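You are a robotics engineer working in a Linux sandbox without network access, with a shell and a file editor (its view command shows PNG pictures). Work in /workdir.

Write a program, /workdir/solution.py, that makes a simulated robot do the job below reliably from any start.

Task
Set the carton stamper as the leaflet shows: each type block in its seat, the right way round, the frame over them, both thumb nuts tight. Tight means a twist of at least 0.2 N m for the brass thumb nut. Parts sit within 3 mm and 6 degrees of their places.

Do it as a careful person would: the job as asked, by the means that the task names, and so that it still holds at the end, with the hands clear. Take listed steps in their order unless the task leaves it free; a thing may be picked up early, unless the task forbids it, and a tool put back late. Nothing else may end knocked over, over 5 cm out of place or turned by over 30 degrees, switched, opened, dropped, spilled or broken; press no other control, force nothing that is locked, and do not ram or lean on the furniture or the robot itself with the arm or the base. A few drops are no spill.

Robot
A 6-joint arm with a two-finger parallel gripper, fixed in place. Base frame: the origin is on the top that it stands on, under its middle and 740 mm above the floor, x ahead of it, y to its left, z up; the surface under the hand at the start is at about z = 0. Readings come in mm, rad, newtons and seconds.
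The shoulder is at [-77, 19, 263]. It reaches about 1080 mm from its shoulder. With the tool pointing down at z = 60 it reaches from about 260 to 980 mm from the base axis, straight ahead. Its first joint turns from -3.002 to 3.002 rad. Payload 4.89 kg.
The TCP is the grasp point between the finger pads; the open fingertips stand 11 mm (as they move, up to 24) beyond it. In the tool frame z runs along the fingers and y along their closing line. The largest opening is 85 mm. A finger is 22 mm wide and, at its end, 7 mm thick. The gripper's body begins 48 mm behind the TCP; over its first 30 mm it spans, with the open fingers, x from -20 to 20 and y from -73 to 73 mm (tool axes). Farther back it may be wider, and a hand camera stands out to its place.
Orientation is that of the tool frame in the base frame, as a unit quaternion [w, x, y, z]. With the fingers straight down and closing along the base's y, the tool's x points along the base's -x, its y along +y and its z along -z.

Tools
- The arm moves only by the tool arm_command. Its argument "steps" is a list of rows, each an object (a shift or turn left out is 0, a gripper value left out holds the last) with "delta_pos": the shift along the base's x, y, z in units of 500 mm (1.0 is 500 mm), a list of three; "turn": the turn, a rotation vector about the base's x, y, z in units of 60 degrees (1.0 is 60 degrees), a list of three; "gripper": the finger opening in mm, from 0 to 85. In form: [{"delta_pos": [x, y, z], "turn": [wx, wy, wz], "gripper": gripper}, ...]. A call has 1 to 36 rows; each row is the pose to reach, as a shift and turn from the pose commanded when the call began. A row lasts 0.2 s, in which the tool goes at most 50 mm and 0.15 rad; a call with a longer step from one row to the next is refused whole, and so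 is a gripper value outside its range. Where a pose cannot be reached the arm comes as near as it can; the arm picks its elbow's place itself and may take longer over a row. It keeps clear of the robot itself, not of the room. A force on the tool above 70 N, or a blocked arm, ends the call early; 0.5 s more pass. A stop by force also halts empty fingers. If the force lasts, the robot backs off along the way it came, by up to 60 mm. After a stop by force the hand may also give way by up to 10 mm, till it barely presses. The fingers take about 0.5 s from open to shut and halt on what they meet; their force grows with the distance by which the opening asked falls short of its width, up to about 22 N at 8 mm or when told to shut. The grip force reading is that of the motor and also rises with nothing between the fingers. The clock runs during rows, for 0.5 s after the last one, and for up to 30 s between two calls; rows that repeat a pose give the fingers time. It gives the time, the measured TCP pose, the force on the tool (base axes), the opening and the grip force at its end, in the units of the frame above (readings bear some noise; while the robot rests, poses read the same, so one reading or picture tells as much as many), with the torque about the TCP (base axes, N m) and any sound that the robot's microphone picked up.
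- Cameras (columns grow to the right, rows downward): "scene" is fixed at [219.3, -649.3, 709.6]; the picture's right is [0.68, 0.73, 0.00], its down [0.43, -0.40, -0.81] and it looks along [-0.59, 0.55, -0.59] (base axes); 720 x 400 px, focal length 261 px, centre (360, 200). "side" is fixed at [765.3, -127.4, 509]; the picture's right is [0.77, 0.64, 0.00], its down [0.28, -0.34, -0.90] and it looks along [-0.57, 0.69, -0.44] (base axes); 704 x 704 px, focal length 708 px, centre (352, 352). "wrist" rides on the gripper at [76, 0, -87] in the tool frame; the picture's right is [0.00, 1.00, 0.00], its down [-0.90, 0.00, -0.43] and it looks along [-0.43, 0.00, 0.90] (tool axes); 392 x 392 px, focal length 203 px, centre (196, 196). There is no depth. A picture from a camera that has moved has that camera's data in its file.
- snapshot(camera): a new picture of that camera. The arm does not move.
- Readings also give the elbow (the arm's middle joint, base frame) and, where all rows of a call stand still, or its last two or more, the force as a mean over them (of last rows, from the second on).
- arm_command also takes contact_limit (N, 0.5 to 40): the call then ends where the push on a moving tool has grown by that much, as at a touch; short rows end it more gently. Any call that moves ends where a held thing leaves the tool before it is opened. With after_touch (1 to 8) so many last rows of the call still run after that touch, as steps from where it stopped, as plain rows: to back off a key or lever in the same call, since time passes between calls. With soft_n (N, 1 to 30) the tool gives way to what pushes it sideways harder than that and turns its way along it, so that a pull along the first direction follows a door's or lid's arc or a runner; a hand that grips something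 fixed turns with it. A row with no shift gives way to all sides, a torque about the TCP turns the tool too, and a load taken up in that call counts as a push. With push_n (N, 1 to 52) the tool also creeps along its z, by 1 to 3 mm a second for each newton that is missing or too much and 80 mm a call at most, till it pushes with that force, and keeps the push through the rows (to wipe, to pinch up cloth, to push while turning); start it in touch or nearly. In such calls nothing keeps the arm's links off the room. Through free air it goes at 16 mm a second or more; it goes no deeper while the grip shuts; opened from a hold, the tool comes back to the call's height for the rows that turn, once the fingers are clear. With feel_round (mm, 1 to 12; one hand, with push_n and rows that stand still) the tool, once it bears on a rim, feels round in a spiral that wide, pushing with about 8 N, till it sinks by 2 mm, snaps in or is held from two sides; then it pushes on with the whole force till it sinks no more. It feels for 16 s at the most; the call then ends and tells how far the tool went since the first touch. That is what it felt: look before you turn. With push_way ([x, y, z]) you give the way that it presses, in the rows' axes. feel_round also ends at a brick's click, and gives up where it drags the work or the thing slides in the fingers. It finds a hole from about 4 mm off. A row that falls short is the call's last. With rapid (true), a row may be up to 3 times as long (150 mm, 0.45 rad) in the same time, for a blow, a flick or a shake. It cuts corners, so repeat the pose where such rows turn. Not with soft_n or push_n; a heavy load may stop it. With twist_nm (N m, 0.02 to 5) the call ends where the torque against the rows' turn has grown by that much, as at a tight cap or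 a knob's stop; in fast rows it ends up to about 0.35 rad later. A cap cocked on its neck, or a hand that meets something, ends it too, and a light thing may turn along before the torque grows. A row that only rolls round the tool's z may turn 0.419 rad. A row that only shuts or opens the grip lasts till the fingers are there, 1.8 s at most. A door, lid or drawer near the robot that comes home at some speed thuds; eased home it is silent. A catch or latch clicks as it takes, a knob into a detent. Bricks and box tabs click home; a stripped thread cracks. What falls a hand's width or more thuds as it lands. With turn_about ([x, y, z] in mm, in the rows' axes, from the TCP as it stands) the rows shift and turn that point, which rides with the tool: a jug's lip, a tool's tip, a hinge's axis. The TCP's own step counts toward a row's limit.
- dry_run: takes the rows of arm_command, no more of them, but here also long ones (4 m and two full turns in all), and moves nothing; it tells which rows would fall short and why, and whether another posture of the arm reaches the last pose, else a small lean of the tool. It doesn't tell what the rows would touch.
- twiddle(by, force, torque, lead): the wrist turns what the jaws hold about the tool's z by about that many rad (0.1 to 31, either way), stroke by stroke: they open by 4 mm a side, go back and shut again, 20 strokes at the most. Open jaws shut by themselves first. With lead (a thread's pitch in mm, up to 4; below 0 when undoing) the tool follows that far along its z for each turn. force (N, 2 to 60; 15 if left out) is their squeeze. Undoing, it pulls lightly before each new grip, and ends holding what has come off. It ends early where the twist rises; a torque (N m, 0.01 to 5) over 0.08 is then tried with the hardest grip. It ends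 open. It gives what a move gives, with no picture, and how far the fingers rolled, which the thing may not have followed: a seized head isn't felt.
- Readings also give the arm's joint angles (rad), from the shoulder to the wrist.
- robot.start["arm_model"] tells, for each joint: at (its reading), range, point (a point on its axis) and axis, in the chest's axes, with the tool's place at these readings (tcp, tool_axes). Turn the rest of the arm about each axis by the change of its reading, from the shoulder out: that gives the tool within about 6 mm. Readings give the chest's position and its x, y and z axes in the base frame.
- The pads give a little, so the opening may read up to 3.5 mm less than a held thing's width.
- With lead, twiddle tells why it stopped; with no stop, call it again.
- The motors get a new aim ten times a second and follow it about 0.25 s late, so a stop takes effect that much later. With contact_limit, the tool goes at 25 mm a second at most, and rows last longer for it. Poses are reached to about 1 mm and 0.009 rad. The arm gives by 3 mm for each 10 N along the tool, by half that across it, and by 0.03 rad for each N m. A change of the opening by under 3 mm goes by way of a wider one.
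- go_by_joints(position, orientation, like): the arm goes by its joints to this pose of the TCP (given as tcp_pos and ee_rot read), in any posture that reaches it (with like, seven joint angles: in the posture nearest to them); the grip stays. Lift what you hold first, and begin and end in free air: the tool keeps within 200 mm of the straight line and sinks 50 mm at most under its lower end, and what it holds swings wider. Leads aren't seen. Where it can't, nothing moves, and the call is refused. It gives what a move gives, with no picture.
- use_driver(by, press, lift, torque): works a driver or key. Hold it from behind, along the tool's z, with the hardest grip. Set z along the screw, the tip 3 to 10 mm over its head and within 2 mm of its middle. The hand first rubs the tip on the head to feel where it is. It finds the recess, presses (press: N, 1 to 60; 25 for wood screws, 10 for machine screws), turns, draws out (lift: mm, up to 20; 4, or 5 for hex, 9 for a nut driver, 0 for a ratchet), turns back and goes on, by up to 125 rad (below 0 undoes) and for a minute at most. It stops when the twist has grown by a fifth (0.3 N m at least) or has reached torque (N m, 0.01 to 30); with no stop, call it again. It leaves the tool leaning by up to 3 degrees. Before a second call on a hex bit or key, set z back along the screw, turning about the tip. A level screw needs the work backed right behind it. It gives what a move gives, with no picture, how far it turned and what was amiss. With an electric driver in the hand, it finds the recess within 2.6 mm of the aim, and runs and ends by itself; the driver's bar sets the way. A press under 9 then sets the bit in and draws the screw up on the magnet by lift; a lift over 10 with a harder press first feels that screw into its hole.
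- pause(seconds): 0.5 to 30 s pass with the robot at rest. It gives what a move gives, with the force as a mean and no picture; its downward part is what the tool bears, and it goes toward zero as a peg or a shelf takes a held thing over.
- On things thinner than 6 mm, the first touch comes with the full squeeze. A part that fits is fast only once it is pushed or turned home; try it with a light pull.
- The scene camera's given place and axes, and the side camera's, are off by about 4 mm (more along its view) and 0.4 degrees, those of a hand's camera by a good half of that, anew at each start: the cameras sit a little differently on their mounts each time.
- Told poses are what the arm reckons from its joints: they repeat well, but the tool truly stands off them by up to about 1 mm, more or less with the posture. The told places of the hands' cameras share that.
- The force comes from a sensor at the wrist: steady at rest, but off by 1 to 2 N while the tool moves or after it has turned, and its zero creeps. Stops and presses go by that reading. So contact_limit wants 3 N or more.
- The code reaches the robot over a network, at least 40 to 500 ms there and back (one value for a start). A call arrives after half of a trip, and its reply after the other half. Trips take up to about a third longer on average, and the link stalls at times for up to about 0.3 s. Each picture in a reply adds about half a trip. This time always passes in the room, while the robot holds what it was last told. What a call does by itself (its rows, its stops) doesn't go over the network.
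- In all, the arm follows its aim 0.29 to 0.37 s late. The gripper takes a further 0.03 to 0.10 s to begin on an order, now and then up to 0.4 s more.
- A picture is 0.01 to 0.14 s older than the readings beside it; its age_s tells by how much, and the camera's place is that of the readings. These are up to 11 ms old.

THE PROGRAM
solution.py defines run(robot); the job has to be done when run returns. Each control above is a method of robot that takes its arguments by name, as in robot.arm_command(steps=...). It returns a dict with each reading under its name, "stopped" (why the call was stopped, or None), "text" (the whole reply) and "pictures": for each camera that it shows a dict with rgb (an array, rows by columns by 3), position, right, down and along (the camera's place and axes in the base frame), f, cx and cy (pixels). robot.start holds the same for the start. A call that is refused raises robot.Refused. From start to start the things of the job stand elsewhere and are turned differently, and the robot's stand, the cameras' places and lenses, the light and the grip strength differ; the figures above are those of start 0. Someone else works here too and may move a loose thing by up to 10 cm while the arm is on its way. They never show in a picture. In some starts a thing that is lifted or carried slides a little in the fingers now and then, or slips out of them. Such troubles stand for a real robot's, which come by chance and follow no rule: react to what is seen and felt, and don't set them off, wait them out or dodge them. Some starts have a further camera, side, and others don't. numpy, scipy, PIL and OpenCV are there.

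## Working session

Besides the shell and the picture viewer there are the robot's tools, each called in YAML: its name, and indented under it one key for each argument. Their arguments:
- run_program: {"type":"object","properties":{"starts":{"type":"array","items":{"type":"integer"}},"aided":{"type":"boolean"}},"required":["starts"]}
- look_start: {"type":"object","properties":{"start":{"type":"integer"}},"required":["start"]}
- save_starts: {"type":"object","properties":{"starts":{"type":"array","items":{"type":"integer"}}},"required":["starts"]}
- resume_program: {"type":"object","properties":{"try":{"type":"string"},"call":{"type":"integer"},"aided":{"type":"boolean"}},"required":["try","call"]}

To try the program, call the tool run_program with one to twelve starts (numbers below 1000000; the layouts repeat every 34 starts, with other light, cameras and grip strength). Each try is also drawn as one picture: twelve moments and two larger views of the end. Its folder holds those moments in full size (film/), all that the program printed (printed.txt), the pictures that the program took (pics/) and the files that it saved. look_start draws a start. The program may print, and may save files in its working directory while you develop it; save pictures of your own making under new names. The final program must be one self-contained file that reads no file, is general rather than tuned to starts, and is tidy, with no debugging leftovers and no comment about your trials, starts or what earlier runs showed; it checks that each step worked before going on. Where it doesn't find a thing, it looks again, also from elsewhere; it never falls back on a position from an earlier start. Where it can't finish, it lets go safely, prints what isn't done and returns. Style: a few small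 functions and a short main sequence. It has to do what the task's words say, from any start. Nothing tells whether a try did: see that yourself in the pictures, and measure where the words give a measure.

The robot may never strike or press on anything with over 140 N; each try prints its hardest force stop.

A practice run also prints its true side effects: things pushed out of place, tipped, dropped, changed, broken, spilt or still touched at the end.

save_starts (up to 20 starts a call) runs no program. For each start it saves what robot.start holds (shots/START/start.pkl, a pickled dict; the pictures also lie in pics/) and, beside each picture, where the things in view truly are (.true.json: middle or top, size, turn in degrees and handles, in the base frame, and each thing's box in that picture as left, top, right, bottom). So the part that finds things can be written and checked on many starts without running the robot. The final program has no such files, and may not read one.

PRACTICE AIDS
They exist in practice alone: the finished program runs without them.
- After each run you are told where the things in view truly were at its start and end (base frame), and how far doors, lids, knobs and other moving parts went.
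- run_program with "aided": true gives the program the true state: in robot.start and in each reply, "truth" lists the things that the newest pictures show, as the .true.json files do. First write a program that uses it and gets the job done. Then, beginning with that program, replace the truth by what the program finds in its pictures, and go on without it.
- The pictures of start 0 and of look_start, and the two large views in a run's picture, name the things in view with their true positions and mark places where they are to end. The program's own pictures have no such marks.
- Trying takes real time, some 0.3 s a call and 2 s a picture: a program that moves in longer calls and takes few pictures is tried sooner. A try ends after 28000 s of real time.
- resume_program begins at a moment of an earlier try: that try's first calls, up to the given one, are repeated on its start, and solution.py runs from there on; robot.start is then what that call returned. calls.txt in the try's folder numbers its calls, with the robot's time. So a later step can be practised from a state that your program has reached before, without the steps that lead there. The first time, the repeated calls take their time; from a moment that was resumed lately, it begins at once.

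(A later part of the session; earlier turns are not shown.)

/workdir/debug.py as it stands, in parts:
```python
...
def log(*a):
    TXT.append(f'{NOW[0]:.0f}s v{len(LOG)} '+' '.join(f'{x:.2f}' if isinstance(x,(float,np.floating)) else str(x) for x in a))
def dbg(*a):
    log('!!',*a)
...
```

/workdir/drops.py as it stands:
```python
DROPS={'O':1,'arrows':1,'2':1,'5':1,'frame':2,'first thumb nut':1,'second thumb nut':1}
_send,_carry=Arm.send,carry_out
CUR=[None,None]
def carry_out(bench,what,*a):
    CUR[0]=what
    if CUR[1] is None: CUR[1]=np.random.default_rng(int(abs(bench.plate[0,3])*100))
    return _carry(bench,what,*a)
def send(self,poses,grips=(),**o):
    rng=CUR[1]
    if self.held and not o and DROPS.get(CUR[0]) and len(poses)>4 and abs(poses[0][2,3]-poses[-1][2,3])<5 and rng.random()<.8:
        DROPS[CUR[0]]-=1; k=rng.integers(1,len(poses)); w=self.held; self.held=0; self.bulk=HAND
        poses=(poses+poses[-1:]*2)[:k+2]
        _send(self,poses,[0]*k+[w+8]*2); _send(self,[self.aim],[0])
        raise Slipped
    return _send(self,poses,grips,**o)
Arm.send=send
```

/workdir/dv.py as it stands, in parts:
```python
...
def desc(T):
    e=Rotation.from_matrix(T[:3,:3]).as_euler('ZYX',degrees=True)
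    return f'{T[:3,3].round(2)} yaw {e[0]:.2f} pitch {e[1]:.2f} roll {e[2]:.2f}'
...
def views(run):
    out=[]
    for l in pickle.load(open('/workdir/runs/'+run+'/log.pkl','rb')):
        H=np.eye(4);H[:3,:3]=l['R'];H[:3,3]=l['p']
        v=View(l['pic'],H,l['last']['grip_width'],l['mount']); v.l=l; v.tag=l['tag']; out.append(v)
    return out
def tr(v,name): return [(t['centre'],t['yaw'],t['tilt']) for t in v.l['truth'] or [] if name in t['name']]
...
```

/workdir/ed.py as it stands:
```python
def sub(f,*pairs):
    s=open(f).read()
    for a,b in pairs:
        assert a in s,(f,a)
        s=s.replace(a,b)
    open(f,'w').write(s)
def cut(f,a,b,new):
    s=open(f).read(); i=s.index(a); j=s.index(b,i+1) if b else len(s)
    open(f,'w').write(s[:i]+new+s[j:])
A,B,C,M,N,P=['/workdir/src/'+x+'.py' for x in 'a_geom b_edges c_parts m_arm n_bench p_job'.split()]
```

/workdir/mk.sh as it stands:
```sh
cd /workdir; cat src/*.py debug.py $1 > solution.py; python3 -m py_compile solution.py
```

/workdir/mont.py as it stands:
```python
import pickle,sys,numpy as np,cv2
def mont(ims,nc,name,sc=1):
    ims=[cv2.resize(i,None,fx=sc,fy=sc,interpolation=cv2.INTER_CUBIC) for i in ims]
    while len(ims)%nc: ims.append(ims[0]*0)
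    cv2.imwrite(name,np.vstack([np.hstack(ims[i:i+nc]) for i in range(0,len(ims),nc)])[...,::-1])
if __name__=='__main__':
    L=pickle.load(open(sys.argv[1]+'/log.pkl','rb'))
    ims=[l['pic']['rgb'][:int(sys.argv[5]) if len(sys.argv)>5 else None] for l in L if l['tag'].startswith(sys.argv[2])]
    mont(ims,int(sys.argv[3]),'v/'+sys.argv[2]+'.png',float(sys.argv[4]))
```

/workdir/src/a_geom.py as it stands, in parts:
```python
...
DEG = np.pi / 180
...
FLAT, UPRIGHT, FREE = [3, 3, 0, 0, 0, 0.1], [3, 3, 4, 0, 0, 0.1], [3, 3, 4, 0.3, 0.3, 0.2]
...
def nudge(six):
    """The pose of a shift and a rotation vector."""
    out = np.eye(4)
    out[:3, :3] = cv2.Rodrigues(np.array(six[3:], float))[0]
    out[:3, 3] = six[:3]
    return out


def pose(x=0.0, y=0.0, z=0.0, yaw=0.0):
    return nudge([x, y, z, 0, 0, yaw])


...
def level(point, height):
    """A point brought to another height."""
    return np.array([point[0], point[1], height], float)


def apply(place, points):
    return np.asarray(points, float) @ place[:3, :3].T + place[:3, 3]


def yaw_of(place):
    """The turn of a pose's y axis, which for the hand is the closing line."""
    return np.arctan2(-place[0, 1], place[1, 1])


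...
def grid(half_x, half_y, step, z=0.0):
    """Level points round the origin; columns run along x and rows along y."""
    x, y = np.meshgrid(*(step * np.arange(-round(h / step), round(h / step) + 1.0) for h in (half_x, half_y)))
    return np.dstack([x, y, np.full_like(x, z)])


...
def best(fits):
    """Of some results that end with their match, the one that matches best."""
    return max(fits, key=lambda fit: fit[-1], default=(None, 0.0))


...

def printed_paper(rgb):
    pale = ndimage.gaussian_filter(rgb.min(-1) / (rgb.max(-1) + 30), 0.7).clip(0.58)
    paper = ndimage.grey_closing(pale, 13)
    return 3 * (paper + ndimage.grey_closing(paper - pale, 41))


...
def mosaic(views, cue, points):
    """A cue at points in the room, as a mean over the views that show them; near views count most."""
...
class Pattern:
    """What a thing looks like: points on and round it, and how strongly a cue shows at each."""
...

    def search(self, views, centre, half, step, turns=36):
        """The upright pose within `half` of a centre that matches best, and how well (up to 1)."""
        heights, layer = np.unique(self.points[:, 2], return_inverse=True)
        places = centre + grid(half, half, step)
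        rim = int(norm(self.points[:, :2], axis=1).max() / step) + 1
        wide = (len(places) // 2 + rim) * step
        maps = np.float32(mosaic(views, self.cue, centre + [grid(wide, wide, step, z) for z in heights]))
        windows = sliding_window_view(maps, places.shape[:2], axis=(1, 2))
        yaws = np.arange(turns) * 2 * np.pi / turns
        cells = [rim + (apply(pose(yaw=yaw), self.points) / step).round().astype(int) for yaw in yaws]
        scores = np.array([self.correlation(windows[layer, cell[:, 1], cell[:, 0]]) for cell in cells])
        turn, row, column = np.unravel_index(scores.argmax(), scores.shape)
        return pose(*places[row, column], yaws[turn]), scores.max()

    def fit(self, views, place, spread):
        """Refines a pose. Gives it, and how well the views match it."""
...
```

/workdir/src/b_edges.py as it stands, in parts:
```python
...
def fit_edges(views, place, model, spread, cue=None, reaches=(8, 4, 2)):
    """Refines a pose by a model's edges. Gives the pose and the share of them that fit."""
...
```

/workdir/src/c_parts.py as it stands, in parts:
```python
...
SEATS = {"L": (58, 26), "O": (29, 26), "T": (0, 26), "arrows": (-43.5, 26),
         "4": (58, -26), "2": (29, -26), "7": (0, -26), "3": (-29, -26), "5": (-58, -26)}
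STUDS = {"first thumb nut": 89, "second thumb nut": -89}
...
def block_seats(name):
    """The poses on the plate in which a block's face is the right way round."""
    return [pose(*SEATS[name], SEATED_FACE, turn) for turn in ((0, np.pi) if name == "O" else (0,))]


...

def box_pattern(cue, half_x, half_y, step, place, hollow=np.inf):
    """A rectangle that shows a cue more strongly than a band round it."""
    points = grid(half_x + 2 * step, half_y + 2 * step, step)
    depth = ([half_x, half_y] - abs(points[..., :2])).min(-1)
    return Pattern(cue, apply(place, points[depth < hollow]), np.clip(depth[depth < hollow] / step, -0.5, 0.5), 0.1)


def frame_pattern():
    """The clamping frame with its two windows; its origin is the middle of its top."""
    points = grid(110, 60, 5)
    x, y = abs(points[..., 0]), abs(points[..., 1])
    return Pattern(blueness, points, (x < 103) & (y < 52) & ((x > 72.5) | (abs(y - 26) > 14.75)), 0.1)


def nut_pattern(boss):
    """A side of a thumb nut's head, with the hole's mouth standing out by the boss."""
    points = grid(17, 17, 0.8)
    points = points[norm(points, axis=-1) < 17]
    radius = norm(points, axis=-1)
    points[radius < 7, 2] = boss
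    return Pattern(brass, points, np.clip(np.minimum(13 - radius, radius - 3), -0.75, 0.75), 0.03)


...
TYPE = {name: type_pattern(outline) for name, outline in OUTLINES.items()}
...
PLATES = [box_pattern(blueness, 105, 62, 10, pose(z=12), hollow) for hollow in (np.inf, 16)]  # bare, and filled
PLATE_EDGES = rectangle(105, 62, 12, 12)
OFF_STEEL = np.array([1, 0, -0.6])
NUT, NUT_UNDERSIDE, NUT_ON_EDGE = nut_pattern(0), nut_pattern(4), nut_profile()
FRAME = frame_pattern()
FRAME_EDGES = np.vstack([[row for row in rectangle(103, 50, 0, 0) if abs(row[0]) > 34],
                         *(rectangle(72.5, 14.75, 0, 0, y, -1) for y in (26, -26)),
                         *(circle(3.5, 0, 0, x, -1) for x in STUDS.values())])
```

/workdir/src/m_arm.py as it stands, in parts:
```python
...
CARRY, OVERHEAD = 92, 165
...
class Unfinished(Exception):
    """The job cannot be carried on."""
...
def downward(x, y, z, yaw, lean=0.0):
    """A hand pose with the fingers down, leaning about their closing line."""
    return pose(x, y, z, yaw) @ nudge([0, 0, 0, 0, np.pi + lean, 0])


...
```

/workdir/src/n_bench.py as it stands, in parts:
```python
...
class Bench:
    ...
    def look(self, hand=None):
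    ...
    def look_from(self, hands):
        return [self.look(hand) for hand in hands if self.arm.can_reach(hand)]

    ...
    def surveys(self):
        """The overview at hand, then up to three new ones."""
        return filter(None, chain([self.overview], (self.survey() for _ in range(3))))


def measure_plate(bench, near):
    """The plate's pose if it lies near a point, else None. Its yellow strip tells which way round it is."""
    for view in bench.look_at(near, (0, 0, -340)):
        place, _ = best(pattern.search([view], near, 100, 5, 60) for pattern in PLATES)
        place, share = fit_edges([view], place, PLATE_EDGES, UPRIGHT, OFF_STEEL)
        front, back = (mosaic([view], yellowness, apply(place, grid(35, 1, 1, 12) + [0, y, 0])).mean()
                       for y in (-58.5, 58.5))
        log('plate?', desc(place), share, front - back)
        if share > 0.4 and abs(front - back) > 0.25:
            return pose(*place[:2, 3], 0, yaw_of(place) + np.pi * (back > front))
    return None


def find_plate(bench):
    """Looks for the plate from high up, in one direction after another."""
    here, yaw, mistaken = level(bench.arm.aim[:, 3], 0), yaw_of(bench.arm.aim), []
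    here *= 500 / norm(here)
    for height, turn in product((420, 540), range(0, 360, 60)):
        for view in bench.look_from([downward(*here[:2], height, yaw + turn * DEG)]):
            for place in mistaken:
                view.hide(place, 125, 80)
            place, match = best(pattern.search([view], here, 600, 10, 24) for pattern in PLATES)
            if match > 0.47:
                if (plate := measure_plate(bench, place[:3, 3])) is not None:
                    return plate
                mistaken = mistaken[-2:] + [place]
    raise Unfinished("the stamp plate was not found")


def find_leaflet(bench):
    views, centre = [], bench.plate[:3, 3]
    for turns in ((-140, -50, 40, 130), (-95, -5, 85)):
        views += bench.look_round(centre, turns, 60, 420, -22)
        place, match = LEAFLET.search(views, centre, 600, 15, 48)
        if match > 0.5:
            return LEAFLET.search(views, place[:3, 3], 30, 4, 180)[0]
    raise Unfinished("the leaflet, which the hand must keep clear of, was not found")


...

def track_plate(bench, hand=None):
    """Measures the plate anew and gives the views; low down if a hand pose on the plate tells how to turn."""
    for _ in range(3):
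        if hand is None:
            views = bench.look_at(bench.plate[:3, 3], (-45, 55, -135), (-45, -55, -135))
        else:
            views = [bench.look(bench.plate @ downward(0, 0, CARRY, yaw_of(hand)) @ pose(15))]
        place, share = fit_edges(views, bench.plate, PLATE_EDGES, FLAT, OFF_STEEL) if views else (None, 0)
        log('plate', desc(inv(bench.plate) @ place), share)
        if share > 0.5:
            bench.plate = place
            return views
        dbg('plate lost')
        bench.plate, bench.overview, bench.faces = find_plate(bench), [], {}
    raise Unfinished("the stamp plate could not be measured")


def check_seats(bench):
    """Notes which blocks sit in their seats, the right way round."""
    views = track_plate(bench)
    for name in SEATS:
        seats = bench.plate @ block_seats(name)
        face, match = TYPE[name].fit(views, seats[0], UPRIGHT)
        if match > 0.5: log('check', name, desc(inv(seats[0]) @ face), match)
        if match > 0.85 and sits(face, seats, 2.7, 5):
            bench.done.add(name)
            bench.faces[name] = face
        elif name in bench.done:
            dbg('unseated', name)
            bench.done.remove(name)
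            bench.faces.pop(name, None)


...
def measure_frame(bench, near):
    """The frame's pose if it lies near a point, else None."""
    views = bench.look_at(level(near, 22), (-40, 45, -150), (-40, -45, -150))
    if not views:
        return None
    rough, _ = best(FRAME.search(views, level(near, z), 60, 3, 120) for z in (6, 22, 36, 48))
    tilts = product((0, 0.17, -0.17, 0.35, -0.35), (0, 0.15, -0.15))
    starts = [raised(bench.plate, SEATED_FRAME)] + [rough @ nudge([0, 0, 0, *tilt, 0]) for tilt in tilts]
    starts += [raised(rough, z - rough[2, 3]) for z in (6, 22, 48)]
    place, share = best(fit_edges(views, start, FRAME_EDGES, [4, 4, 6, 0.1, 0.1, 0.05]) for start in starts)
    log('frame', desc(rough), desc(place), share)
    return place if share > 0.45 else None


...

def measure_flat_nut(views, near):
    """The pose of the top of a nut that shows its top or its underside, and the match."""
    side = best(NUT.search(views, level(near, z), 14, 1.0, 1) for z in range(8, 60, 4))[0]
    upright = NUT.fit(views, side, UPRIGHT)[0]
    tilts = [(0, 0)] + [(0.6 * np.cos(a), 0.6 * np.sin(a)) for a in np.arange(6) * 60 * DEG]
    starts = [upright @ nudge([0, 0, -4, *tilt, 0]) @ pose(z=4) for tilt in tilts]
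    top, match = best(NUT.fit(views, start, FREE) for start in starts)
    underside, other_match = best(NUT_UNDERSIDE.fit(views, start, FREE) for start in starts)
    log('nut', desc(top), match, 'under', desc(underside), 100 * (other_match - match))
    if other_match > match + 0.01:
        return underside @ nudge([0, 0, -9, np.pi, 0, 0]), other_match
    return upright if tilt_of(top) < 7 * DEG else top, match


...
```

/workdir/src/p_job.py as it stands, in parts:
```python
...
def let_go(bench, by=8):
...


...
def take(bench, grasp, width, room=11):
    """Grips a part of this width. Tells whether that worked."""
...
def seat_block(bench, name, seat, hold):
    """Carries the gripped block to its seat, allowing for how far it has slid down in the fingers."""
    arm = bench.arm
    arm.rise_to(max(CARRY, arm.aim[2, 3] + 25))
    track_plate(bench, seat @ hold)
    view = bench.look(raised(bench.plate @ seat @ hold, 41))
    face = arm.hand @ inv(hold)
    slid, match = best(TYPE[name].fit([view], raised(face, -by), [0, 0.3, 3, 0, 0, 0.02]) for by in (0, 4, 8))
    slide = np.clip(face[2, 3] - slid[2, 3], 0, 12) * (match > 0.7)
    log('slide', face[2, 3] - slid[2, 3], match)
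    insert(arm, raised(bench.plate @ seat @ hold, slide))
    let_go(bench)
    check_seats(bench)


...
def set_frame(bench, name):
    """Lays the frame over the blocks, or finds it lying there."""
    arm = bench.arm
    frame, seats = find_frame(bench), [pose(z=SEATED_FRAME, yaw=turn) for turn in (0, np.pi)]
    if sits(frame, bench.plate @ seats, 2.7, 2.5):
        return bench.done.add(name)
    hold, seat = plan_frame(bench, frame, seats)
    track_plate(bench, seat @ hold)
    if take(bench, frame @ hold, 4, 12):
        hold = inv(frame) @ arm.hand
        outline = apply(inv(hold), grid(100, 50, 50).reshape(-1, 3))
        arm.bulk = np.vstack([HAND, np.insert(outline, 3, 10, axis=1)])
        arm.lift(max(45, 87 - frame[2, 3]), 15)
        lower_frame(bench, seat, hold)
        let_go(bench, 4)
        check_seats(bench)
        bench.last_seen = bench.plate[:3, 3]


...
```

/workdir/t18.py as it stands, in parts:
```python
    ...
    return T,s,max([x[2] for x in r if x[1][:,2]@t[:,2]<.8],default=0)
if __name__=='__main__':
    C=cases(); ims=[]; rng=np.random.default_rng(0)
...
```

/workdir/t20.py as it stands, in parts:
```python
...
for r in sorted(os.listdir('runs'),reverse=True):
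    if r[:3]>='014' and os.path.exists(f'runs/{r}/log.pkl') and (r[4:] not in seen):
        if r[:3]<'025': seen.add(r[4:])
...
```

```bash
cd /workdir && for r in 029_start3 030_start4; do grep -v check runs/$r/log.txt | tr -s ' '| cut -c1-150; done; python3 - <<'E'
from dv import *
ims=[]
for r in ('029_start3','030_start4'):
    V=views(r); k=[i for i,v in enumerate(V) if v.tag=='track_plate'][-1]
    print([v.tag for v in V[k-2:k+3]],tr(V[k],'clamping'))
    ims+=[V[i].rgb[:290].astype(np.uint8) for i in (k-2,k,k+1,k+2)]
mont(ims,4,'/workdir/v/a.png',1)
E
```

```text
941s v2 plate? [-311.6 873.6 -0.3] y90.0 p0.0 r0.0 0.02 0.04
965s v4 plate? [152. 208.7 7.6] y89.3 p0.0 r0.0 0.31 -0.31
986s v8 plate? [-311.4 680. -0.9] y89.9 p0.0 r0.0 0.00 0.07
1012s v12 plate? [151.9 208.7 7.9] y89.2 p0.0 r0.0 0.30 -0.31
1026s v14 plate? [185.4 435.8 0.2] y156.3 p0.0 r0.0 0.78 0.64
1083s v25 plate [0.1 0. 0. ] y0.0 p0.0 r0.0 0.79
1083s v25 -- frame
1113s v31 frame [162.1 211.4 22. ] y90.0 p0.0 r0.0 [162.1 210.3 22.7] y90.1 p-0.4 r0.3 0.95
1123s v32 plate [0.3 0.1 0. ] y0.0 p0.0 r0.0 0.75
1147s v33 frame in hand [-0.7 -0.1 -1.2] y0.4 p-6.9 r-1.5 0.86
1150s v34 frame in hand [ 0.1 -0.3 -0.4] y-0.0 p0.4 r0.1 0.82
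1154s v34 frame left 3.61
1167s v36 plate [ 1.5 -0.1 0. ] y0.0 p0.0 r0.0 0.25
1167s v36 !! plate lost
1174s v38 plate? [183.3 437.4 10.7] y156.2 p0.0 r0.0 0.53 0.11
1184s v40 plate? [612. 523.7 0.1] y90.1 p0.0 r0.0 0.02 -0.02
1218s v45 plate? [612.2 144. -7.4] y90.0 p0.0 r0.0 0.21 -0.01
1244s v49 plate? [-310. 884. 0.1] y90.1 p0.0 r0.0 0.04 0.02
1261s v51 plate? [179.7 439.3 0.6] y156.4 p0.0 r0.0 0.76 0.09
1565s v2 plate? [214.6 456.7 1.8] y-85.7 p0.0 r0.0 0.78 -0.63
1621s v13 plate [-0.1 0.1 0. ] y0.0 p0.0 r0.0 0.59
1621s v13 -- frame
1676s v24 frame [214.9 453. 22. ] y-87.0 p0.0 r0.0 [219.5 453.8 21.8] y-85.2 p0.1 r10.3 0.45
1687s v25 plate [-0. 0. 0.] y0.1 p0.0 r0.0 0.74
1697s v25 !! not taken 13.14 16.00
1701s v25 -- frame
1711s v27 frame [215.6 454. 22. ] y-84.0 p0.0 r0.0 [214.9 453.4 17.3] y-84.8 p-1.1 r0.7 0.49
1721s v28 plate [ 0.1 -0. 0. ] y-0.0 p0.0 r0.0 0.71
1728s v28 !! not taken 19.78 16.00
1732s v28 -- frame
1742s v30 frame [213.4 454.7 36. ] y93.0 p0.0 r0.0 [219.6 455. 28.6] y94.0 p4.8 r9.1 0.39
1750s v32 frame [217.9 453. 22. ] y-84.0 p0.0 r0.0 [220.6 454. 21.9] y-85.1 p-1.2 r8.1 0.47
1760s v33 plate [ 0. -0. 0.] y0.0 p0.0 r0.0 0.71
1770s v33 !! not taken 11.99 16.00
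1774s v33 -- frame
1783s v35 frame [217.4 452.9 22. ] y-84.0 p0.0 r0.0 [220.2 453.9 18.2] y-84.5 p-1.6 r-2.8 0.42
1792s v37 frame [214.9 453.1 22. ] y-87.0 p0.0 r0.0 [220.5 454.2 18.5] y95.1 p2.1 r0.9 0.43
1827s v44 frame [157.9 197.1 22. ] y-93.0 p0.0 r0.0 [158.1 195.6 22.5] y-92.1 p0.2 r-0.3 0.83
1834s v45 plate [-0.2 0.1 0. ] y-0.1 p0.0 r0.0 0.71
1853s v45 !! slipped frame [261. 423.9 113.3] y-86.6 p-10.4 r179.7
1853s v45 -- frame
1859s v47 frame [216. 453.9 22. ] y90.0 p0.0 r0.0 [217.6 449.7 29.3] y90.0 p-10.8 r13.9 0.32
1891s v54 frame [210.9 378.9 36. ] y-90.0 p0.0 r0.0 [209. 374.2 44.7] y-85.9 p12.4 r0.2 0.94
1902s v55 plate [0.1 0.2 0. ] y0.1 p0.0 r0.0 0.61
1918s v55 !! slipped frame [268.9 454.2 113.9] y93.5 p-0.2 r-179.8
1918s v55 -- frame
1928s v57 frame [214.9 451.2 22. ] y-84.0 p0.0 r0.0 [215.8 453.8 28.1] y-84.2 p-9.4 r7.8 0.40
1959s v64 frame [217.6 444. 36. ] y-84.0 p0.0 r0.0 [216.3 452.3 35.4] y-85.3 p-9.3 r-1.1 0.43
1991s v71 frame [217.6 444. 36. ] y96.0 p0.0 r0.0 [216.2 452.8 45.8] y95.0 p-2.6 r0.3 0.46
1998s v72 plate [-0.2 0.7 0. ] y0.6 p0.0 r0.0 0.21
1998s v72 !! plate lost
2022s v76 plate? [-308.9 787.3 -0.9] y90.0 p0.0 r0.0 0.00 0.06
2047s v81 plate? [-309. 911.6 -1.3] y89.9 p0.0 r0.0 0.02 0.05
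['lower_frame', 'track_plate', 'track_plate', 'find_plate', 'measure_plate'] [([183.0, 439.0, 30.0], 157.0, 0)]
['measure_frame', 'measure_frame', 'track_plate', 'find_plate', 'find_plate'] [([218.0, 422.0, 48.0], 95.0, 2)]
```

View /workdir/v/a.png

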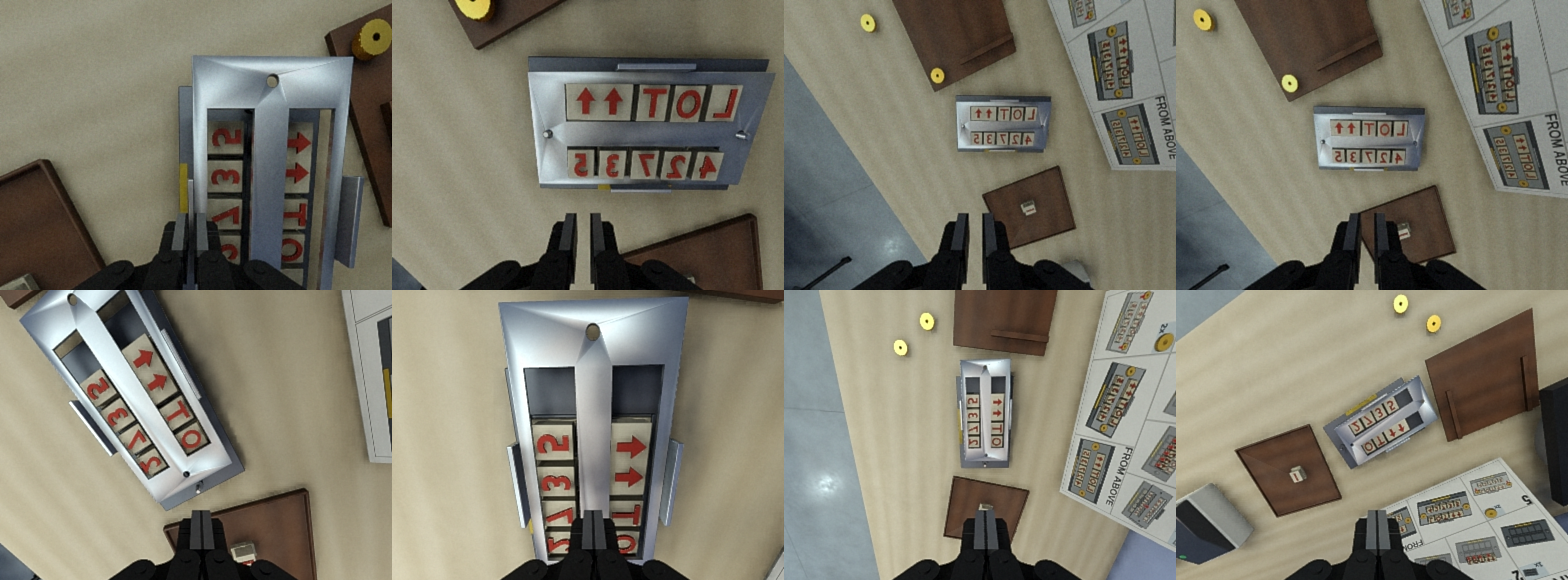

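```bash
cd /workdir && cat > t21.py <<'E'
from dv import *
import os,time
def cases(tag='measure_frame',n=2,name='clamping',since='014'):
    out=[]
    for r in sorted(os.listdir('runs')):
        if r[:3]>=since and os.path.exists(f'runs/{r}/log.pkl'):
            V=views(r); i=0
            while i<len(V):
                if V[i].tag==tag:
                    t=[tr(v,name) for v in V[i:i+n] if tr(v,name)]
                    out.append((r,i,V[i:i+n],t[0][0] if t else None)); i+=n
                else: i+=1
    return out
def edginess(rgb):
    return np.tanh(norm(ndimage.gaussian_gradient_magnitude(np.log(rgb+20),(1,1,0.01))[...,:],axis=-1)/0.06)
def edginess(rgb):
    return np.tanh(ndimage.gaussian_gradient_magnitude(np.log(rgb[...,2]+20),1)/0.03)
def outline(step=3):
    points=grid(106,53,step); x,y=abs(points[...,0]),abs(points[...,1])
    depth=np.minimum(np.minimum(103-x,50-y),np.maximum(x-72.5,abs(y-26)-14.75))
    k=(depth>-step/2)&((x>34)|(y<45))
    return Pattern(edginess,points[k],depth[k]<step/2,0.1)
def outline2():
    points=grid(96,0,4).reshape(-1,3)
    p2=np.vstack([points[abs(points[:,0])<80],*(grid(8,40,8).reshape(-1,3)+[x,0,0] for x in (88,-88))])
    return Pattern(edginess,np.vstack([FRAME_EDGES[:,:3],p2]),np.r_[np.ones(len(FRAME_EDGES)),np.zeros(len(p2))],0.1)
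if __name__=='__main__':
    O=outline2()
    for r,i,V,t in cases():
        near=(apply(V[0].hand,[40,-45,150])+apply(V[1].hand,[40,45,150]))/2
        o=[]
        for P in (FRAME,O):
            t0=time.time()
            rough,m=best(P.search(V,level(near,z),60,3 if P is FRAME else 2,120) for z in (6,22,36,48))
            pl,sh=fit_edges(V,rough,FRAME_EDGES,[4,4,6,.1,.1,.05])
            o.append(f'{rough[:3,3].round()} {yaw_of(rough)/DEG%180:.0f} m{m:.2f} s{sh:.2f} {time.time()-t0:.0f}s')
        print(r,i,t,' | '.join(o))
E
python3 t21.py
```

```text
014_start1 91 ([159.0, 213.0, 27.0], 90.0, 0) [158. 213.  22.] 90 m0.70 s0.95 1s | [159. 214.  22.] 90 m0.62 s0.95 1s
014_start1 96 ([206.0, 448.0, 30.0], -14.0, 0) [206. 447.  36.] 165 m0.59 s0.68 1s | [206. 448.  22.] 165 m0.67 s0.73 1s
015_start0 108 ([164.0, 211.0, 27.0], 89.0, 0) [166. 210.  22.] 90 m0.68 s0.93 1s | [165. 211.  22.] 90 m0.62 s0.93 1s
015_start0 113 ([234.0, 474.0, 30.0], -18.0, 0) [235. 472.  36.] 162 m0.55 s0.68 1s | [233. 475.  22.] 162 m0.71 s0.68 1s
015_start22 95 ([162.0, 210.0, 27.0], 90.0, 0) [160. 209.  22.] 90 m0.65 s0.91 1s | [163. 210.  22.] 90 m0.58 s0.91 1s
015_start22 100 ([172.0, 446.0, 30.0], -143.0, 0) [172. 445.  36.] 36 m0.56 s0.48 1s | [172. 445.  22.] 36 m0.70 s0.58 1s
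015_start24 86 ([159.0, 207.0, 27.0], 84.0, 0) [160. 207.  22.] 84 m0.67 s0.86 1s | [158. 208.  22.] 84 m0.62 s0.86 1s
015_start24 91 ([245.0, 457.0, 30.0], -36.0, 0) [246. 456.  36.] 144 m0.57 s0.72 1s | [244. 458.  22.] 144 m0.67 s0.72 1s
015_start33 82 ([-123.0, 287.0, 27.0], 70.0, 0) [-123.  286.   22.] 69 m0.73 s0.99 1s | [-124.  287.   22.] 69 m0.78 s0.99 1s
015_start33 87 ([140.0, 493.0, 30.0], 135.0, 0) [140. 491.  36.] 135 m0.58 s0.75 1s | [140. 492.  22.] 135 m0.75 s0.76 1s
017_start24 84 ([159.0, 207.0, 27.0], 84.0, 0) [158. 208.  22.] 84 m0.68 s0.87 1s | [159. 207.  22.] 84 m0.63 s0.87 1s
017_start24 89 ([245.0, 457.0, 30.0], 144.0, 0) [246. 455.  36.] 144 m0.56 s0.75 1s | [246. 457.  22.] 144 m0.71 s0.75 1s
017_start6 87 ([162.0, 210.0, 27.0], 90.0, 0) [160. 210.  22.] 90 m0.71 s0.94 1s | [162. 209.  22.] 90 m0.59 s0.94 1s
017_start6 92 ([372.0, 432.0, 30.0], 22.0, 0) [371. 431.  36.] 21 m0.54 s0.64 1s | [371. 431.  22.] 21 m0.59 s0.72 1s
024_start3 119 ([162.0, 210.0, 27.0], 90.0, 0) [162. 211.  22.] 90 m0.73 s0.94 1s | [162. 212.  22.] 90 m0.63 s0.94 1s
024_start4 197 ([158.0, 195.0, 27.0], 88.0, 0) [158. 197.  22.] 87 m0.68 s0.84 1s | [157. 196.  22.] 90 m0.52 s0.84 1s
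029_start3 29 ([162.0, 210.0, 27.0], 90.0, 0) [161. 212.  22.] 90 m0.74 s0.94 1s | [161. 211.  22.] 90 m0.64 s0.94 1s
030_start4 22 ([158.0, 195.0, 27.0], 88.0, 0) [217. 452.  22.] 93 m0.52 s0.34 1s | [217. 451.  22.] 96 m0.35 s0.43 2s
030_start4 25 ([158.0, 195.0, 27.0], 88.0, 0) [218. 453.  22.] 96 m0.52 s0.27 1s | [220. 451.  22.] 96 m0.35 s0.44 1s
030_start4 28 ([158.0, 195.0, 27.0], 88.0, 0) [219. 452.  22.] 93 m0.46 s0.35 1s | [130. 459.  48.] 93 m0.28 s0.12 1s
030_start4 30 ([158.0, 195.0, 27.0], 88.0, 0) [218. 453.  22.] 93 m0.52 s0.35 2s | [218. 451.  22.] 96 m0.35 s0.41 2s
030_start4 33 ([158.0, 195.0, 27.0], 88.0, 0) [217. 454.  22.] 96 m0.51 s0.25 1s | [220. 452.  22.] 96 m0.34 s0.46 1s
030_start4 35 ([158.0, 195.0, 27.0], 88.0, 0) [215. 453.  22.] 93 m0.52 s0.28 1s | [218. 451.  22.] 96 m0.35 s0.44 1s
030_start4 42 ([158.0, 195.0, 27.0], 88.0, 0) [158. 195.  22.] 87 m0.68 s0.83 1s | [157. 197.  22.] 87 m0.55 s0.83 1s
030_start4 45 ([209.0, 373.0, 48.0], 94.0, 12) [216. 451.  22.] 90 m0.34 s0.29 1s | [209. 378.  48.] 96 m0.35 s0.87 1s
030_start4 52 ([209.0, 373.0, 48.0], 94.0, 12) [211. 378.  36.] 90 m0.44 s0.94 1s | [209. 380.  36.] 93 m0.57 s0.94 1s
030_start4 55 ([218.0, 422.0, 48.0], 95.0, 2) [215. 450.  22.] 96 m0.46 s0.34 1s | [219. 424.  48.] 96 m0.47 s0.95 1s
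030_start4 62 ([218.0, 422.0, 48.0], 95.0, 2) [218. 443.  36.] 96 m0.46 s0.17 1s | [218. 423.  48.] 96 m0.51 s0.96 1s
030_start4 69 ([218.0, 422.0, 48.0], 95.0, 2) [218. 443.  36.] 96 m0.46 s0.15 1s | [218. 427.  36.] 96 m0.50 s0.95 1s
```

```bash
cd /workdir && python3 - <<'E'
from ed import *
sub(A,('''def printed_paper''','''def edginess(rgb):
    return np.tanh(ndimage.gaussian_gradient_magnitude(np.log(rgb[..., 2] + 20), 1) / 0.03)


def printed_paper'''),
('''step, turns=36):
        """The upright pose within `half` of a centre that matches best, and how well (up to 1)."""''',
'''step, turns=36, avoid=()):
        """The upright pose within `half` of a centre, and away from some points, that matches best; and how well."""'''),
('''        turn, row, column = np.unravel''','''        for point in avoid:
            scores[:, norm(places - point, axis=-1) < 70] = 0
        turn, row, column = np.unravel'''))
sub(C,('''def nut_pattern''','''def frame_outline():
    """The frame as sharp edges beside smooth steel, which shows it even where it lies on the plate."""
    smooth = np.vstack([grid(76, 0, 4)[0], *(grid(8, 40, 8).reshape(-1, 3) + [x, 0, 0] for x in (88, -88))])
    points = np.vstack([smooth, FRAME_EDGES[:, :3]])
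    return Pattern(edginess, points, np.arange(len(points)) >= len(smooth), 0.1)


def nut_pattern'''),
('''def box_pattern''','''def set_type_pattern():
    """The faces of all blocks in their seats; its origin is the plate's."""
    points = np.vstack([apply(block_seats(name)[0], TYPE[name].points) for name in SEATS])
    return Pattern(redness, points, np.concatenate([TYPE[name].values for name in SEATS]), 0.08)


def box_pattern'''),
('FRAME = frame_pattern()\n',''),
('''for x in STUDS.values())])
''','''for x in STUDS.values())])
FRAME, FRAME_OUTLINE, SET_TYPE = frame_pattern(), frame_outline(), set_type_pattern()
'''))
cut(N,'def measure_plate','def find_leaflet','''def measure_plate(bench, near):
    """The plate's pose if it lies near a point, else None. Its yellow strip tells which way round it is."""
    views = bench.look_at(near, (0, 70, -340), (0, -70, -340), (-130, 0, -340))
    if not views:
        return None
    place, _ = best(pattern.search(views, near, 100, 5, 60) for pattern in PLATES)
    place, share = fit_edges(views, place, PLATE_EDGES, UPRIGHT, OFF_STEEL)
    sides = apply(place, [grid(35, 1, 1, 12) + [0, y, 0] for y in (-58.5, 58.5)])
    front, back = np.max([mosaic([view], yellowness, sides).mean((1, 2)) for view in views], axis=0)
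    log('plate?', desc(place), share, front - back)
    if share < 0.3 or abs(front - back) < 0.35:
        return None
    return pose(*place[:2, 3], 0, yaw_of(place) + np.pi * (back > front))


def find_plate(bench):
    """Looks for the plate from high up, in one direction after another."""
    here, yaw, views, mistaken = level(bench.arm.aim[:, 3], 0), yaw_of(bench.arm.aim), [], []
    here *= 500 / norm(here)
    for height, turn in product((420, 540), (0, 120, 240, 60, 180, 300)):
        views += bench.look_from([downward(*here[:2], height, yaw + turn * DEG)])
        place, match = best(pattern.search(views, here, 600, 10, 24, mistaken) for pattern in PLATES if views)
        if match > (0.45 if len(views) > 2 else 0.6):
            if (plate := measure_plate(bench, place[:3, 3])) is not None:
                return plate
            mistaken = mistaken[-2:] + [place[:3, 3]]
    raise Unfinished("the stamp plate was not found")


''')
cut(N,'def track_plate','def check_seats','''def fit_plate(views, plate):
    """The plate's pose by its edges or, where the frame hides those, by the type; None if it has been moved."""
    place, share = fit_edges(views, plate, PLATE_EDGES, FLAT, OFF_STEEL)
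    log('plate', desc(inv(plate) @ place), share)
    if share > 0.5:
        return place
    place, match = SET_TYPE.fit(views, plate, FLAT)
    log('plate by type', desc(inv(plate) @ place), match)
    return place if match > 0.6 else None


def track_plate(bench, hand=None):
    """Measures the plate anew and gives the views; low down if a hand pose on the plate tells how to turn."""
    for _ in range(3):
        if hand is None:
            views = bench.look_at(bench.plate[:3, 3], (-45, 55, -135), (-45, -55, -135))
        else:
            views = [bench.look(bench.plate @ downward(0, 0, CARRY, yaw_of(hand)) @ pose(15))]
        if views and (place := fit_plate(views, bench.plate)) is not None:
            bench.plate = place
            return views
        dbg('plate lost')
        bench.plate, bench.overview, bench.faces = find_plate(bench), [], {}
    raise Unfinished("the stamp plate could not be measured")


''')
cut(N,'    rough, _ = best(FRAME.search','def measure_flat_nut','''    rough, _ = best(FRAME_OUTLINE.search(views, level(near, z), 80, 2, 120) for z in (6, 14, 23, 35, 47))
    tilts = product((0, 0.2, -0.2, 0.4, -0.4), (0, 0.17, -0.17))
    place, share = best(fit_edges(views, rough @ nudge([0, 0, 0, *tilt, 0]), FRAME_EDGES, [4, 4, 6, 0.1, 0.1, 0.05])
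                        for tilt in tilts)
    log('frame', desc(rough), desc(place), share, FRAME_OUTLINE.fit(views, place, FLAT)[1])
    return place if share + FRAME_OUTLINE.fit(views, place, FLAT)[1] > 1.05 else None


def find_frame(bench):
    """Looks for the frame where it was last, then round the plate and on it."""
    middle = bench.plate[:3, 3] + [0, 0, 22]
    searched = (near for views in bench.surveys()
                for near in (FRAME.search(views, middle, 520, 7, avoid=[middle])[0][:3, 3], middle))
    for near in chain([bench.last_seen], searched):
        if near is not None and (place := measure_frame(bench, near)) is not None:
            return place
    raise Unfinished("the clamping frame was not found")


''')
sub(P,('''    track_plate(bench, seat @ hold)
    if take(bench, frame @ hold, 4, 12):''','''    if (abs(apply(inv(bench.plate) @ frame, FRAME_EDGES[:, :3])[:, :2]) > (115, 72)).any(1).all():
        track_plate(bench, seat @ hold)  # unless the frame has fallen on it and hides it
    if take(bench, frame @ hold, 4, 12):'''),
('''        let_go(bench, 4)
        check_seats(bench)
''','''        let_go(bench, 4)
'''))
E
cat > t22.py <<'E'
from t21 import *
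class B:
    def __init__(s,V): s.V=V
    def look_at(s,*a): return s.V
import dv
dv.log=lambda *a: print('   ',a[2],round(a[3],2),round(a[4],2))
for r,i,V,t in cases():
    near=(apply(V[0].hand,[40,-45,150])+apply(V[1].hand,[40,45,150]))/2
    print(r,i,t,end=''); measure_frame(B(V),near)
E
time python3 t22.py | tr -s ' '
```

```text
014_start1 91 ([159.0, 213.0, 27.0], 90.0, 0) [160.28 213.25 22.55] yaw -89.68 pitch 0.15 roll 0.21 0.95 0.62
014_start1 96 ([206.0, 448.0, 30.0], -14.0, 0) [207.06 447.89 25.36] yaw 165.75 pitch -0.39 roll 0.24 0.73 0.6
015_start0 108 ([164.0, 211.0, 27.0], 89.0, 0) [164.69 210.73 22.33] yaw 89.09 pitch 0.07 roll -0.08 0.94 0.67
015_start0 113 ([234.0, 474.0, 30.0], -18.0, 0) [234.99 474.28 25.26] yaw -17.93 pitch 0.99 roll 0.12 0.69 0.64
015_start22 95 ([162.0, 210.0, 27.0], 90.0, 0) [162.09 209.98 22.85] yaw 89.96 pitch 0.21 roll 0.07 0.92 0.63
015_start22 100 ([172.0, 446.0, 30.0], -143.0, 0) [171.52 446.43 24.78] yaw 36.78 pitch 0.66 roll -0.52 0.63 0.71
015_start24 86 ([159.0, 207.0, 27.0], 84.0, 0) [158.74 207.2 22.9 ] yaw -96.43 pitch 0.12 roll -0.11 0.86 0.64
015_start24 91 ([245.0, 457.0, 30.0], -36.0, 0) [245.93 456.82 25.34] yaw 144.25 pitch -1.46 roll -0.00 0.73 0.64
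015_start33 82 ([-123.0, 287.0, 27.0], 70.0, 0) [-123.34 286.2 23.01] yaw 69.90 pitch 0.23 roll 0.02 0.99 0.78
015_start33 87 ([140.0, 493.0, 30.0], 135.0, 0) [139.51 492.51 25.67] yaw 135.35 pitch -0.50 roll 0.19 0.76 0.69
017_start24 84 ([159.0, 207.0, 27.0], 84.0, 0) [158.83 207.42 22.67] yaw -96.50 pitch 0.01 roll -0.10 0.88 0.63
017_start24 89 ([245.0, 457.0, 30.0], 144.0, 0) [245.97 456.75 25.52] yaw 144.21 pitch -1.06 roll -0.37 0.77 0.71
017_start6 87 ([162.0, 210.0, 27.0], 90.0, 0) [162.3 209.99 22.81] yaw -90.06 pitch 0.06 roll -0.32 0.96 0.61
017_start6 92 ([372.0, 432.0, 30.0], 22.0, 0) [371.44 431.35 25.49] yaw 21.92 pitch -0.51 roll 0.40 0.72 0.59
024_start3 119 ([162.0, 210.0, 27.0], 90.0, 0) [162.15 210.26 22.58] yaw 90.00 pitch -0.01 roll 0.07 0.94 0.61
024_start4 197 ([158.0, 195.0, 27.0], 88.0, 0) [158.26 195.36 22.71] yaw 88.01 pitch -0.21 roll 0.33 0.84 0.54
029_start3 29 ([162.0, 210.0, 27.0], 90.0, 0) [162.14 210.3 22.72] yaw -89.87 pitch 0.36 roll -0.28 0.95 0.62
030_start4 22 ([158.0, 195.0, 27.0], 88.0, 0) [220.11 453.19 17.68] yaw -84.85 pitch -1.15 roll 5.35 0.41 0.37
030_start4 25 ([158.0, 195.0, 27.0], 88.0, 0) [217.61 452.72 16.48] yaw -87.04 pitch -2.56 roll -14.38 0.36 0.34
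030_start4 28 ([158.0, 195.0, 27.0], 88.0, 0) [217.66 451.35 14.92] yaw 94.16 pitch -2.41 roll 4.94 0.45 0.42
030_start4 30 ([158.0, 195.0, 27.0], 88.0, 0) [220.45 453.79 19.93] yaw -84.99 pitch -2.17 roll 7.51 0.43 0.32
030_start4 33 ([158.0, 195.0, 27.0], 88.0, 0) [221.15 454.17 16.85] yaw -86.00 pitch -1.29 roll 1.16 0.49 0.33
030_start4 35 ([158.0, 195.0, 27.0], 88.0, 0) [220.01 453.8 19.09] yaw -84.83 pitch -2.66 roll 9.91 0.42 0.31
030_start4 42 ([158.0, 195.0, 27.0], 88.0, 0) [158.14 195.63 22.55] yaw 87.87 pitch -0.25 roll 0.33 0.84 0.53
030_start4 45 ([209.0, 373.0, 48.0], 94.0, 12) [209.05 374.5 44.5 ] yaw -85.96 pitch 11.97 roll 1.18 0.88 0.79
030_start4 52 ([209.0, 373.0, 48.0], 94.0, 12) [208.99 374.17 44.66] yaw -85.94 pitch 12.38 roll 0.21 0.94 0.77
030_start4 55 ([218.0, 422.0, 48.0], 95.0, 2) [218.81 422.66 44.97] yaw -85.11 pitch 2.49 roll -0.38 0.96 0.83
030_start4 62 ([218.0, 422.0, 48.0], 95.0, 2) [218.54 422.52 44.39] yaw -85.07 pitch 2.63 roll -0.32 0.96 0.77
030_start4 69 ([218.0, 422.0, 48.0], 95.0, 2) [218.73 422.65 44.41] yaw -85.07 pitch 2.54 roll -0.44 0.95 0.77
real	1m31.777s
user	2m41.654s
sys	0m2.258s
```

```bash
cd /workdir && sed -i "s/'frame':2/'frame':3/" drops.py && sh mk.sh drops.py
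```

```text
(no output)
```

resume_program:
  try: "024_start3"
  call: 585
  aided: true

```text
start 3: the program ran to its end; ended at 2493 s after 1001 calls; force stops 0; side effects: none; picture: runs/031_start3/film.png
truly, at the start (base frame, mm): steel stamp plate middle [183.0, 438.0, 19.0], turned 156.0 degrees; arrows block middle [124.0, 736.0, 21.0], turned 90.0 degrees; letter t block middle [256.0, 664.0, 21.0], turned 90.0 degrees; letter o block middle [190.0, 616.0, 21.0], turned 90.0 degrees; letter l block middle [190.0, 760.0, 21.0], turned 90.0 degrees; figure five block middle [342.0, 625.0, 16.0], turned 145.0 degrees; figure three block middle [190.0, 712.0, 21.0], turned 90.0 degrees; figure seven block middle [413.0, 749.0, 16.0], turned -154.0 degrees; figure two block middle [124.0, 616.0, 21.0], turned 90.0 degrees; figure four block middle [237.0, 708.0, 21.0], turned 5.0 degrees; silver clamping frame middle [162.0, 210.0, 27.0], turned 90.0 degrees; brass thumb nut middle [355.0, 162.0, 7.0], turned 65.0 degrees; brass thumb nut middle [272.0, 293.0, 15.0], turned -163.0 degrees; figure one block middle [190.0, 664.0, 21.0], turned 90.0 degrees; wooden type tray middle [190.0, 688.0, 6.0], turned 90.0 degrees; wooden parts board middle [200.0, 210.0, 9.0], turned 90.0 degrees
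truly, at the end (base frame, mm): steel stamp plate middle [182.0, 436.0, 19.0], turned 157.0 degrees; arrows block middle [211.0, 395.0, 28.0], turned 157.0 degrees; letter t block middle [171.0, 413.0, 28.0], turned 156.0 degrees; letter o block middle [146.0, 424.0, 28.0], turned 157.0 degrees; letter l block middle [119.0, 435.0, 28.0], turned 157.0 degrees; figure five block middle [245.0, 437.0, 28.0], turned 157.0 degrees; figure three block middle [219.0, 448.0, 28.0], turned 157.0 degrees; figure seven block middle [192.0, 460.0, 28.0], turned 157.0 degrees; figure two block middle [166.0, 472.0, 28.0], turned 156.0 degrees; figure four block middle [140.0, 483.0, 28.0], turned 157.0 degrees; silver clamping frame middle [182.0, 437.0, 30.0], turned 157.0 degrees; brass thumb nut middle [264.0, 401.0, 32.0], turned -113.0 degrees; brass thumb nut middle [100.0, 471.0, 32.0], turned -63.0 degrees; wooden parts board middle [200.0, 210.0, 9.0], turned 90.0 degrees; figure one block middle [190.0, 664.0, 21.0], turned 90.0 degrees; wooden type tray middle [190.0, 688.0, 6.0], turned 90.0 degrees
The stamper is set.
```

resume_program:
  try: "024_start4"
  call: 950
  aided: true

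```text
start 4: the program ran to its end; ended at 2808 s after 784 calls; force stops 0; side effects: none; picture: runs/032_start4/film.png
truly, at the start (base frame, mm): steel stamp plate middle [217.0, 452.0, 19.0], turned 94.0 degrees; arrows block middle [75.0, 805.0, 16.0], turned -137.0 degrees; letter t block middle [263.0, 670.0, 21.0], turned 82.0 degrees; letter o block middle [191.0, 632.0, 21.0], turned 82.0 degrees; letter l block middle [203.0, 780.0, 21.0], turned -174.0 degrees; figure five block middle [256.0, 622.0, 21.0], turned 82.0 degrees; figure three block middle [144.0, 749.0, 21.0], turned 8.0 degrees; figure seven block middle [276.0, 765.0, 21.0], turned 82.0 degrees; figure two block middle [67.0, 529.0, 16.0], turned 94.0 degrees; figure four block middle [270.0, 717.0, 21.0], turned 82.0 degrees; silver clamping frame middle [158.0, 195.0, 27.0], turned 88.0 degrees; brass thumb nut middle [400.0, 308.0, 7.0], turned 44.0 degrees; brass thumb nut middle [344.0, 262.0, 7.0], turned 176.0 degrees; wooden parts board middle [196.0, 194.0, 9.0], turned 88.0 degrees; figure one block middle [198.0, 679.0, 21.0], turned 82.0 degrees; carton stamper leaflet middle [-92.0, 402.0, 133.0], turned 92.0 degrees
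truly, at the end (base frame, mm): steel stamp plate middle [217.0, 452.0, 19.0], turned 95.0 degrees; arrows block middle [195.0, 407.0, 28.0], turned 95.0 degrees; letter t block middle [191.0, 450.0, 28.0], turned 95.0 degrees; letter o block middle [189.0, 479.0, 28.0], turned -85.0 degrees; letter l block middle [187.0, 507.0, 28.0], turned 95.0 degrees; figure five block middle [248.0, 397.0, 28.0], turned 95.0 degrees; figure three block middle [246.0, 425.0, 28.0], turned 94.0 degrees; figure seven block middle [243.0, 454.0, 28.0], turned 95.0 degrees; figure two block middle [241.0, 483.0, 28.0], turned 95.0 degrees; figure four block middle [239.0, 512.0, 28.0], turned 95.0 degrees; silver clamping frame middle [217.0, 452.0, 30.0], turned 95.0 degrees; brass thumb nut middle [225.0, 363.0, 32.0], turned 95.0 degrees; brass thumb nut middle [210.0, 541.0, 32.0], turned -176.0 degrees; wooden parts board middle [196.0, 194.0, 9.0], turned 88.0 degrees; carton stamper leaflet middle [-92.0, 402.0, 133.0], turned 92.0 degrees; figure one block middle [198.0, 679.0, 21.0], turned 82.0 degrees
The stamper is set.
```

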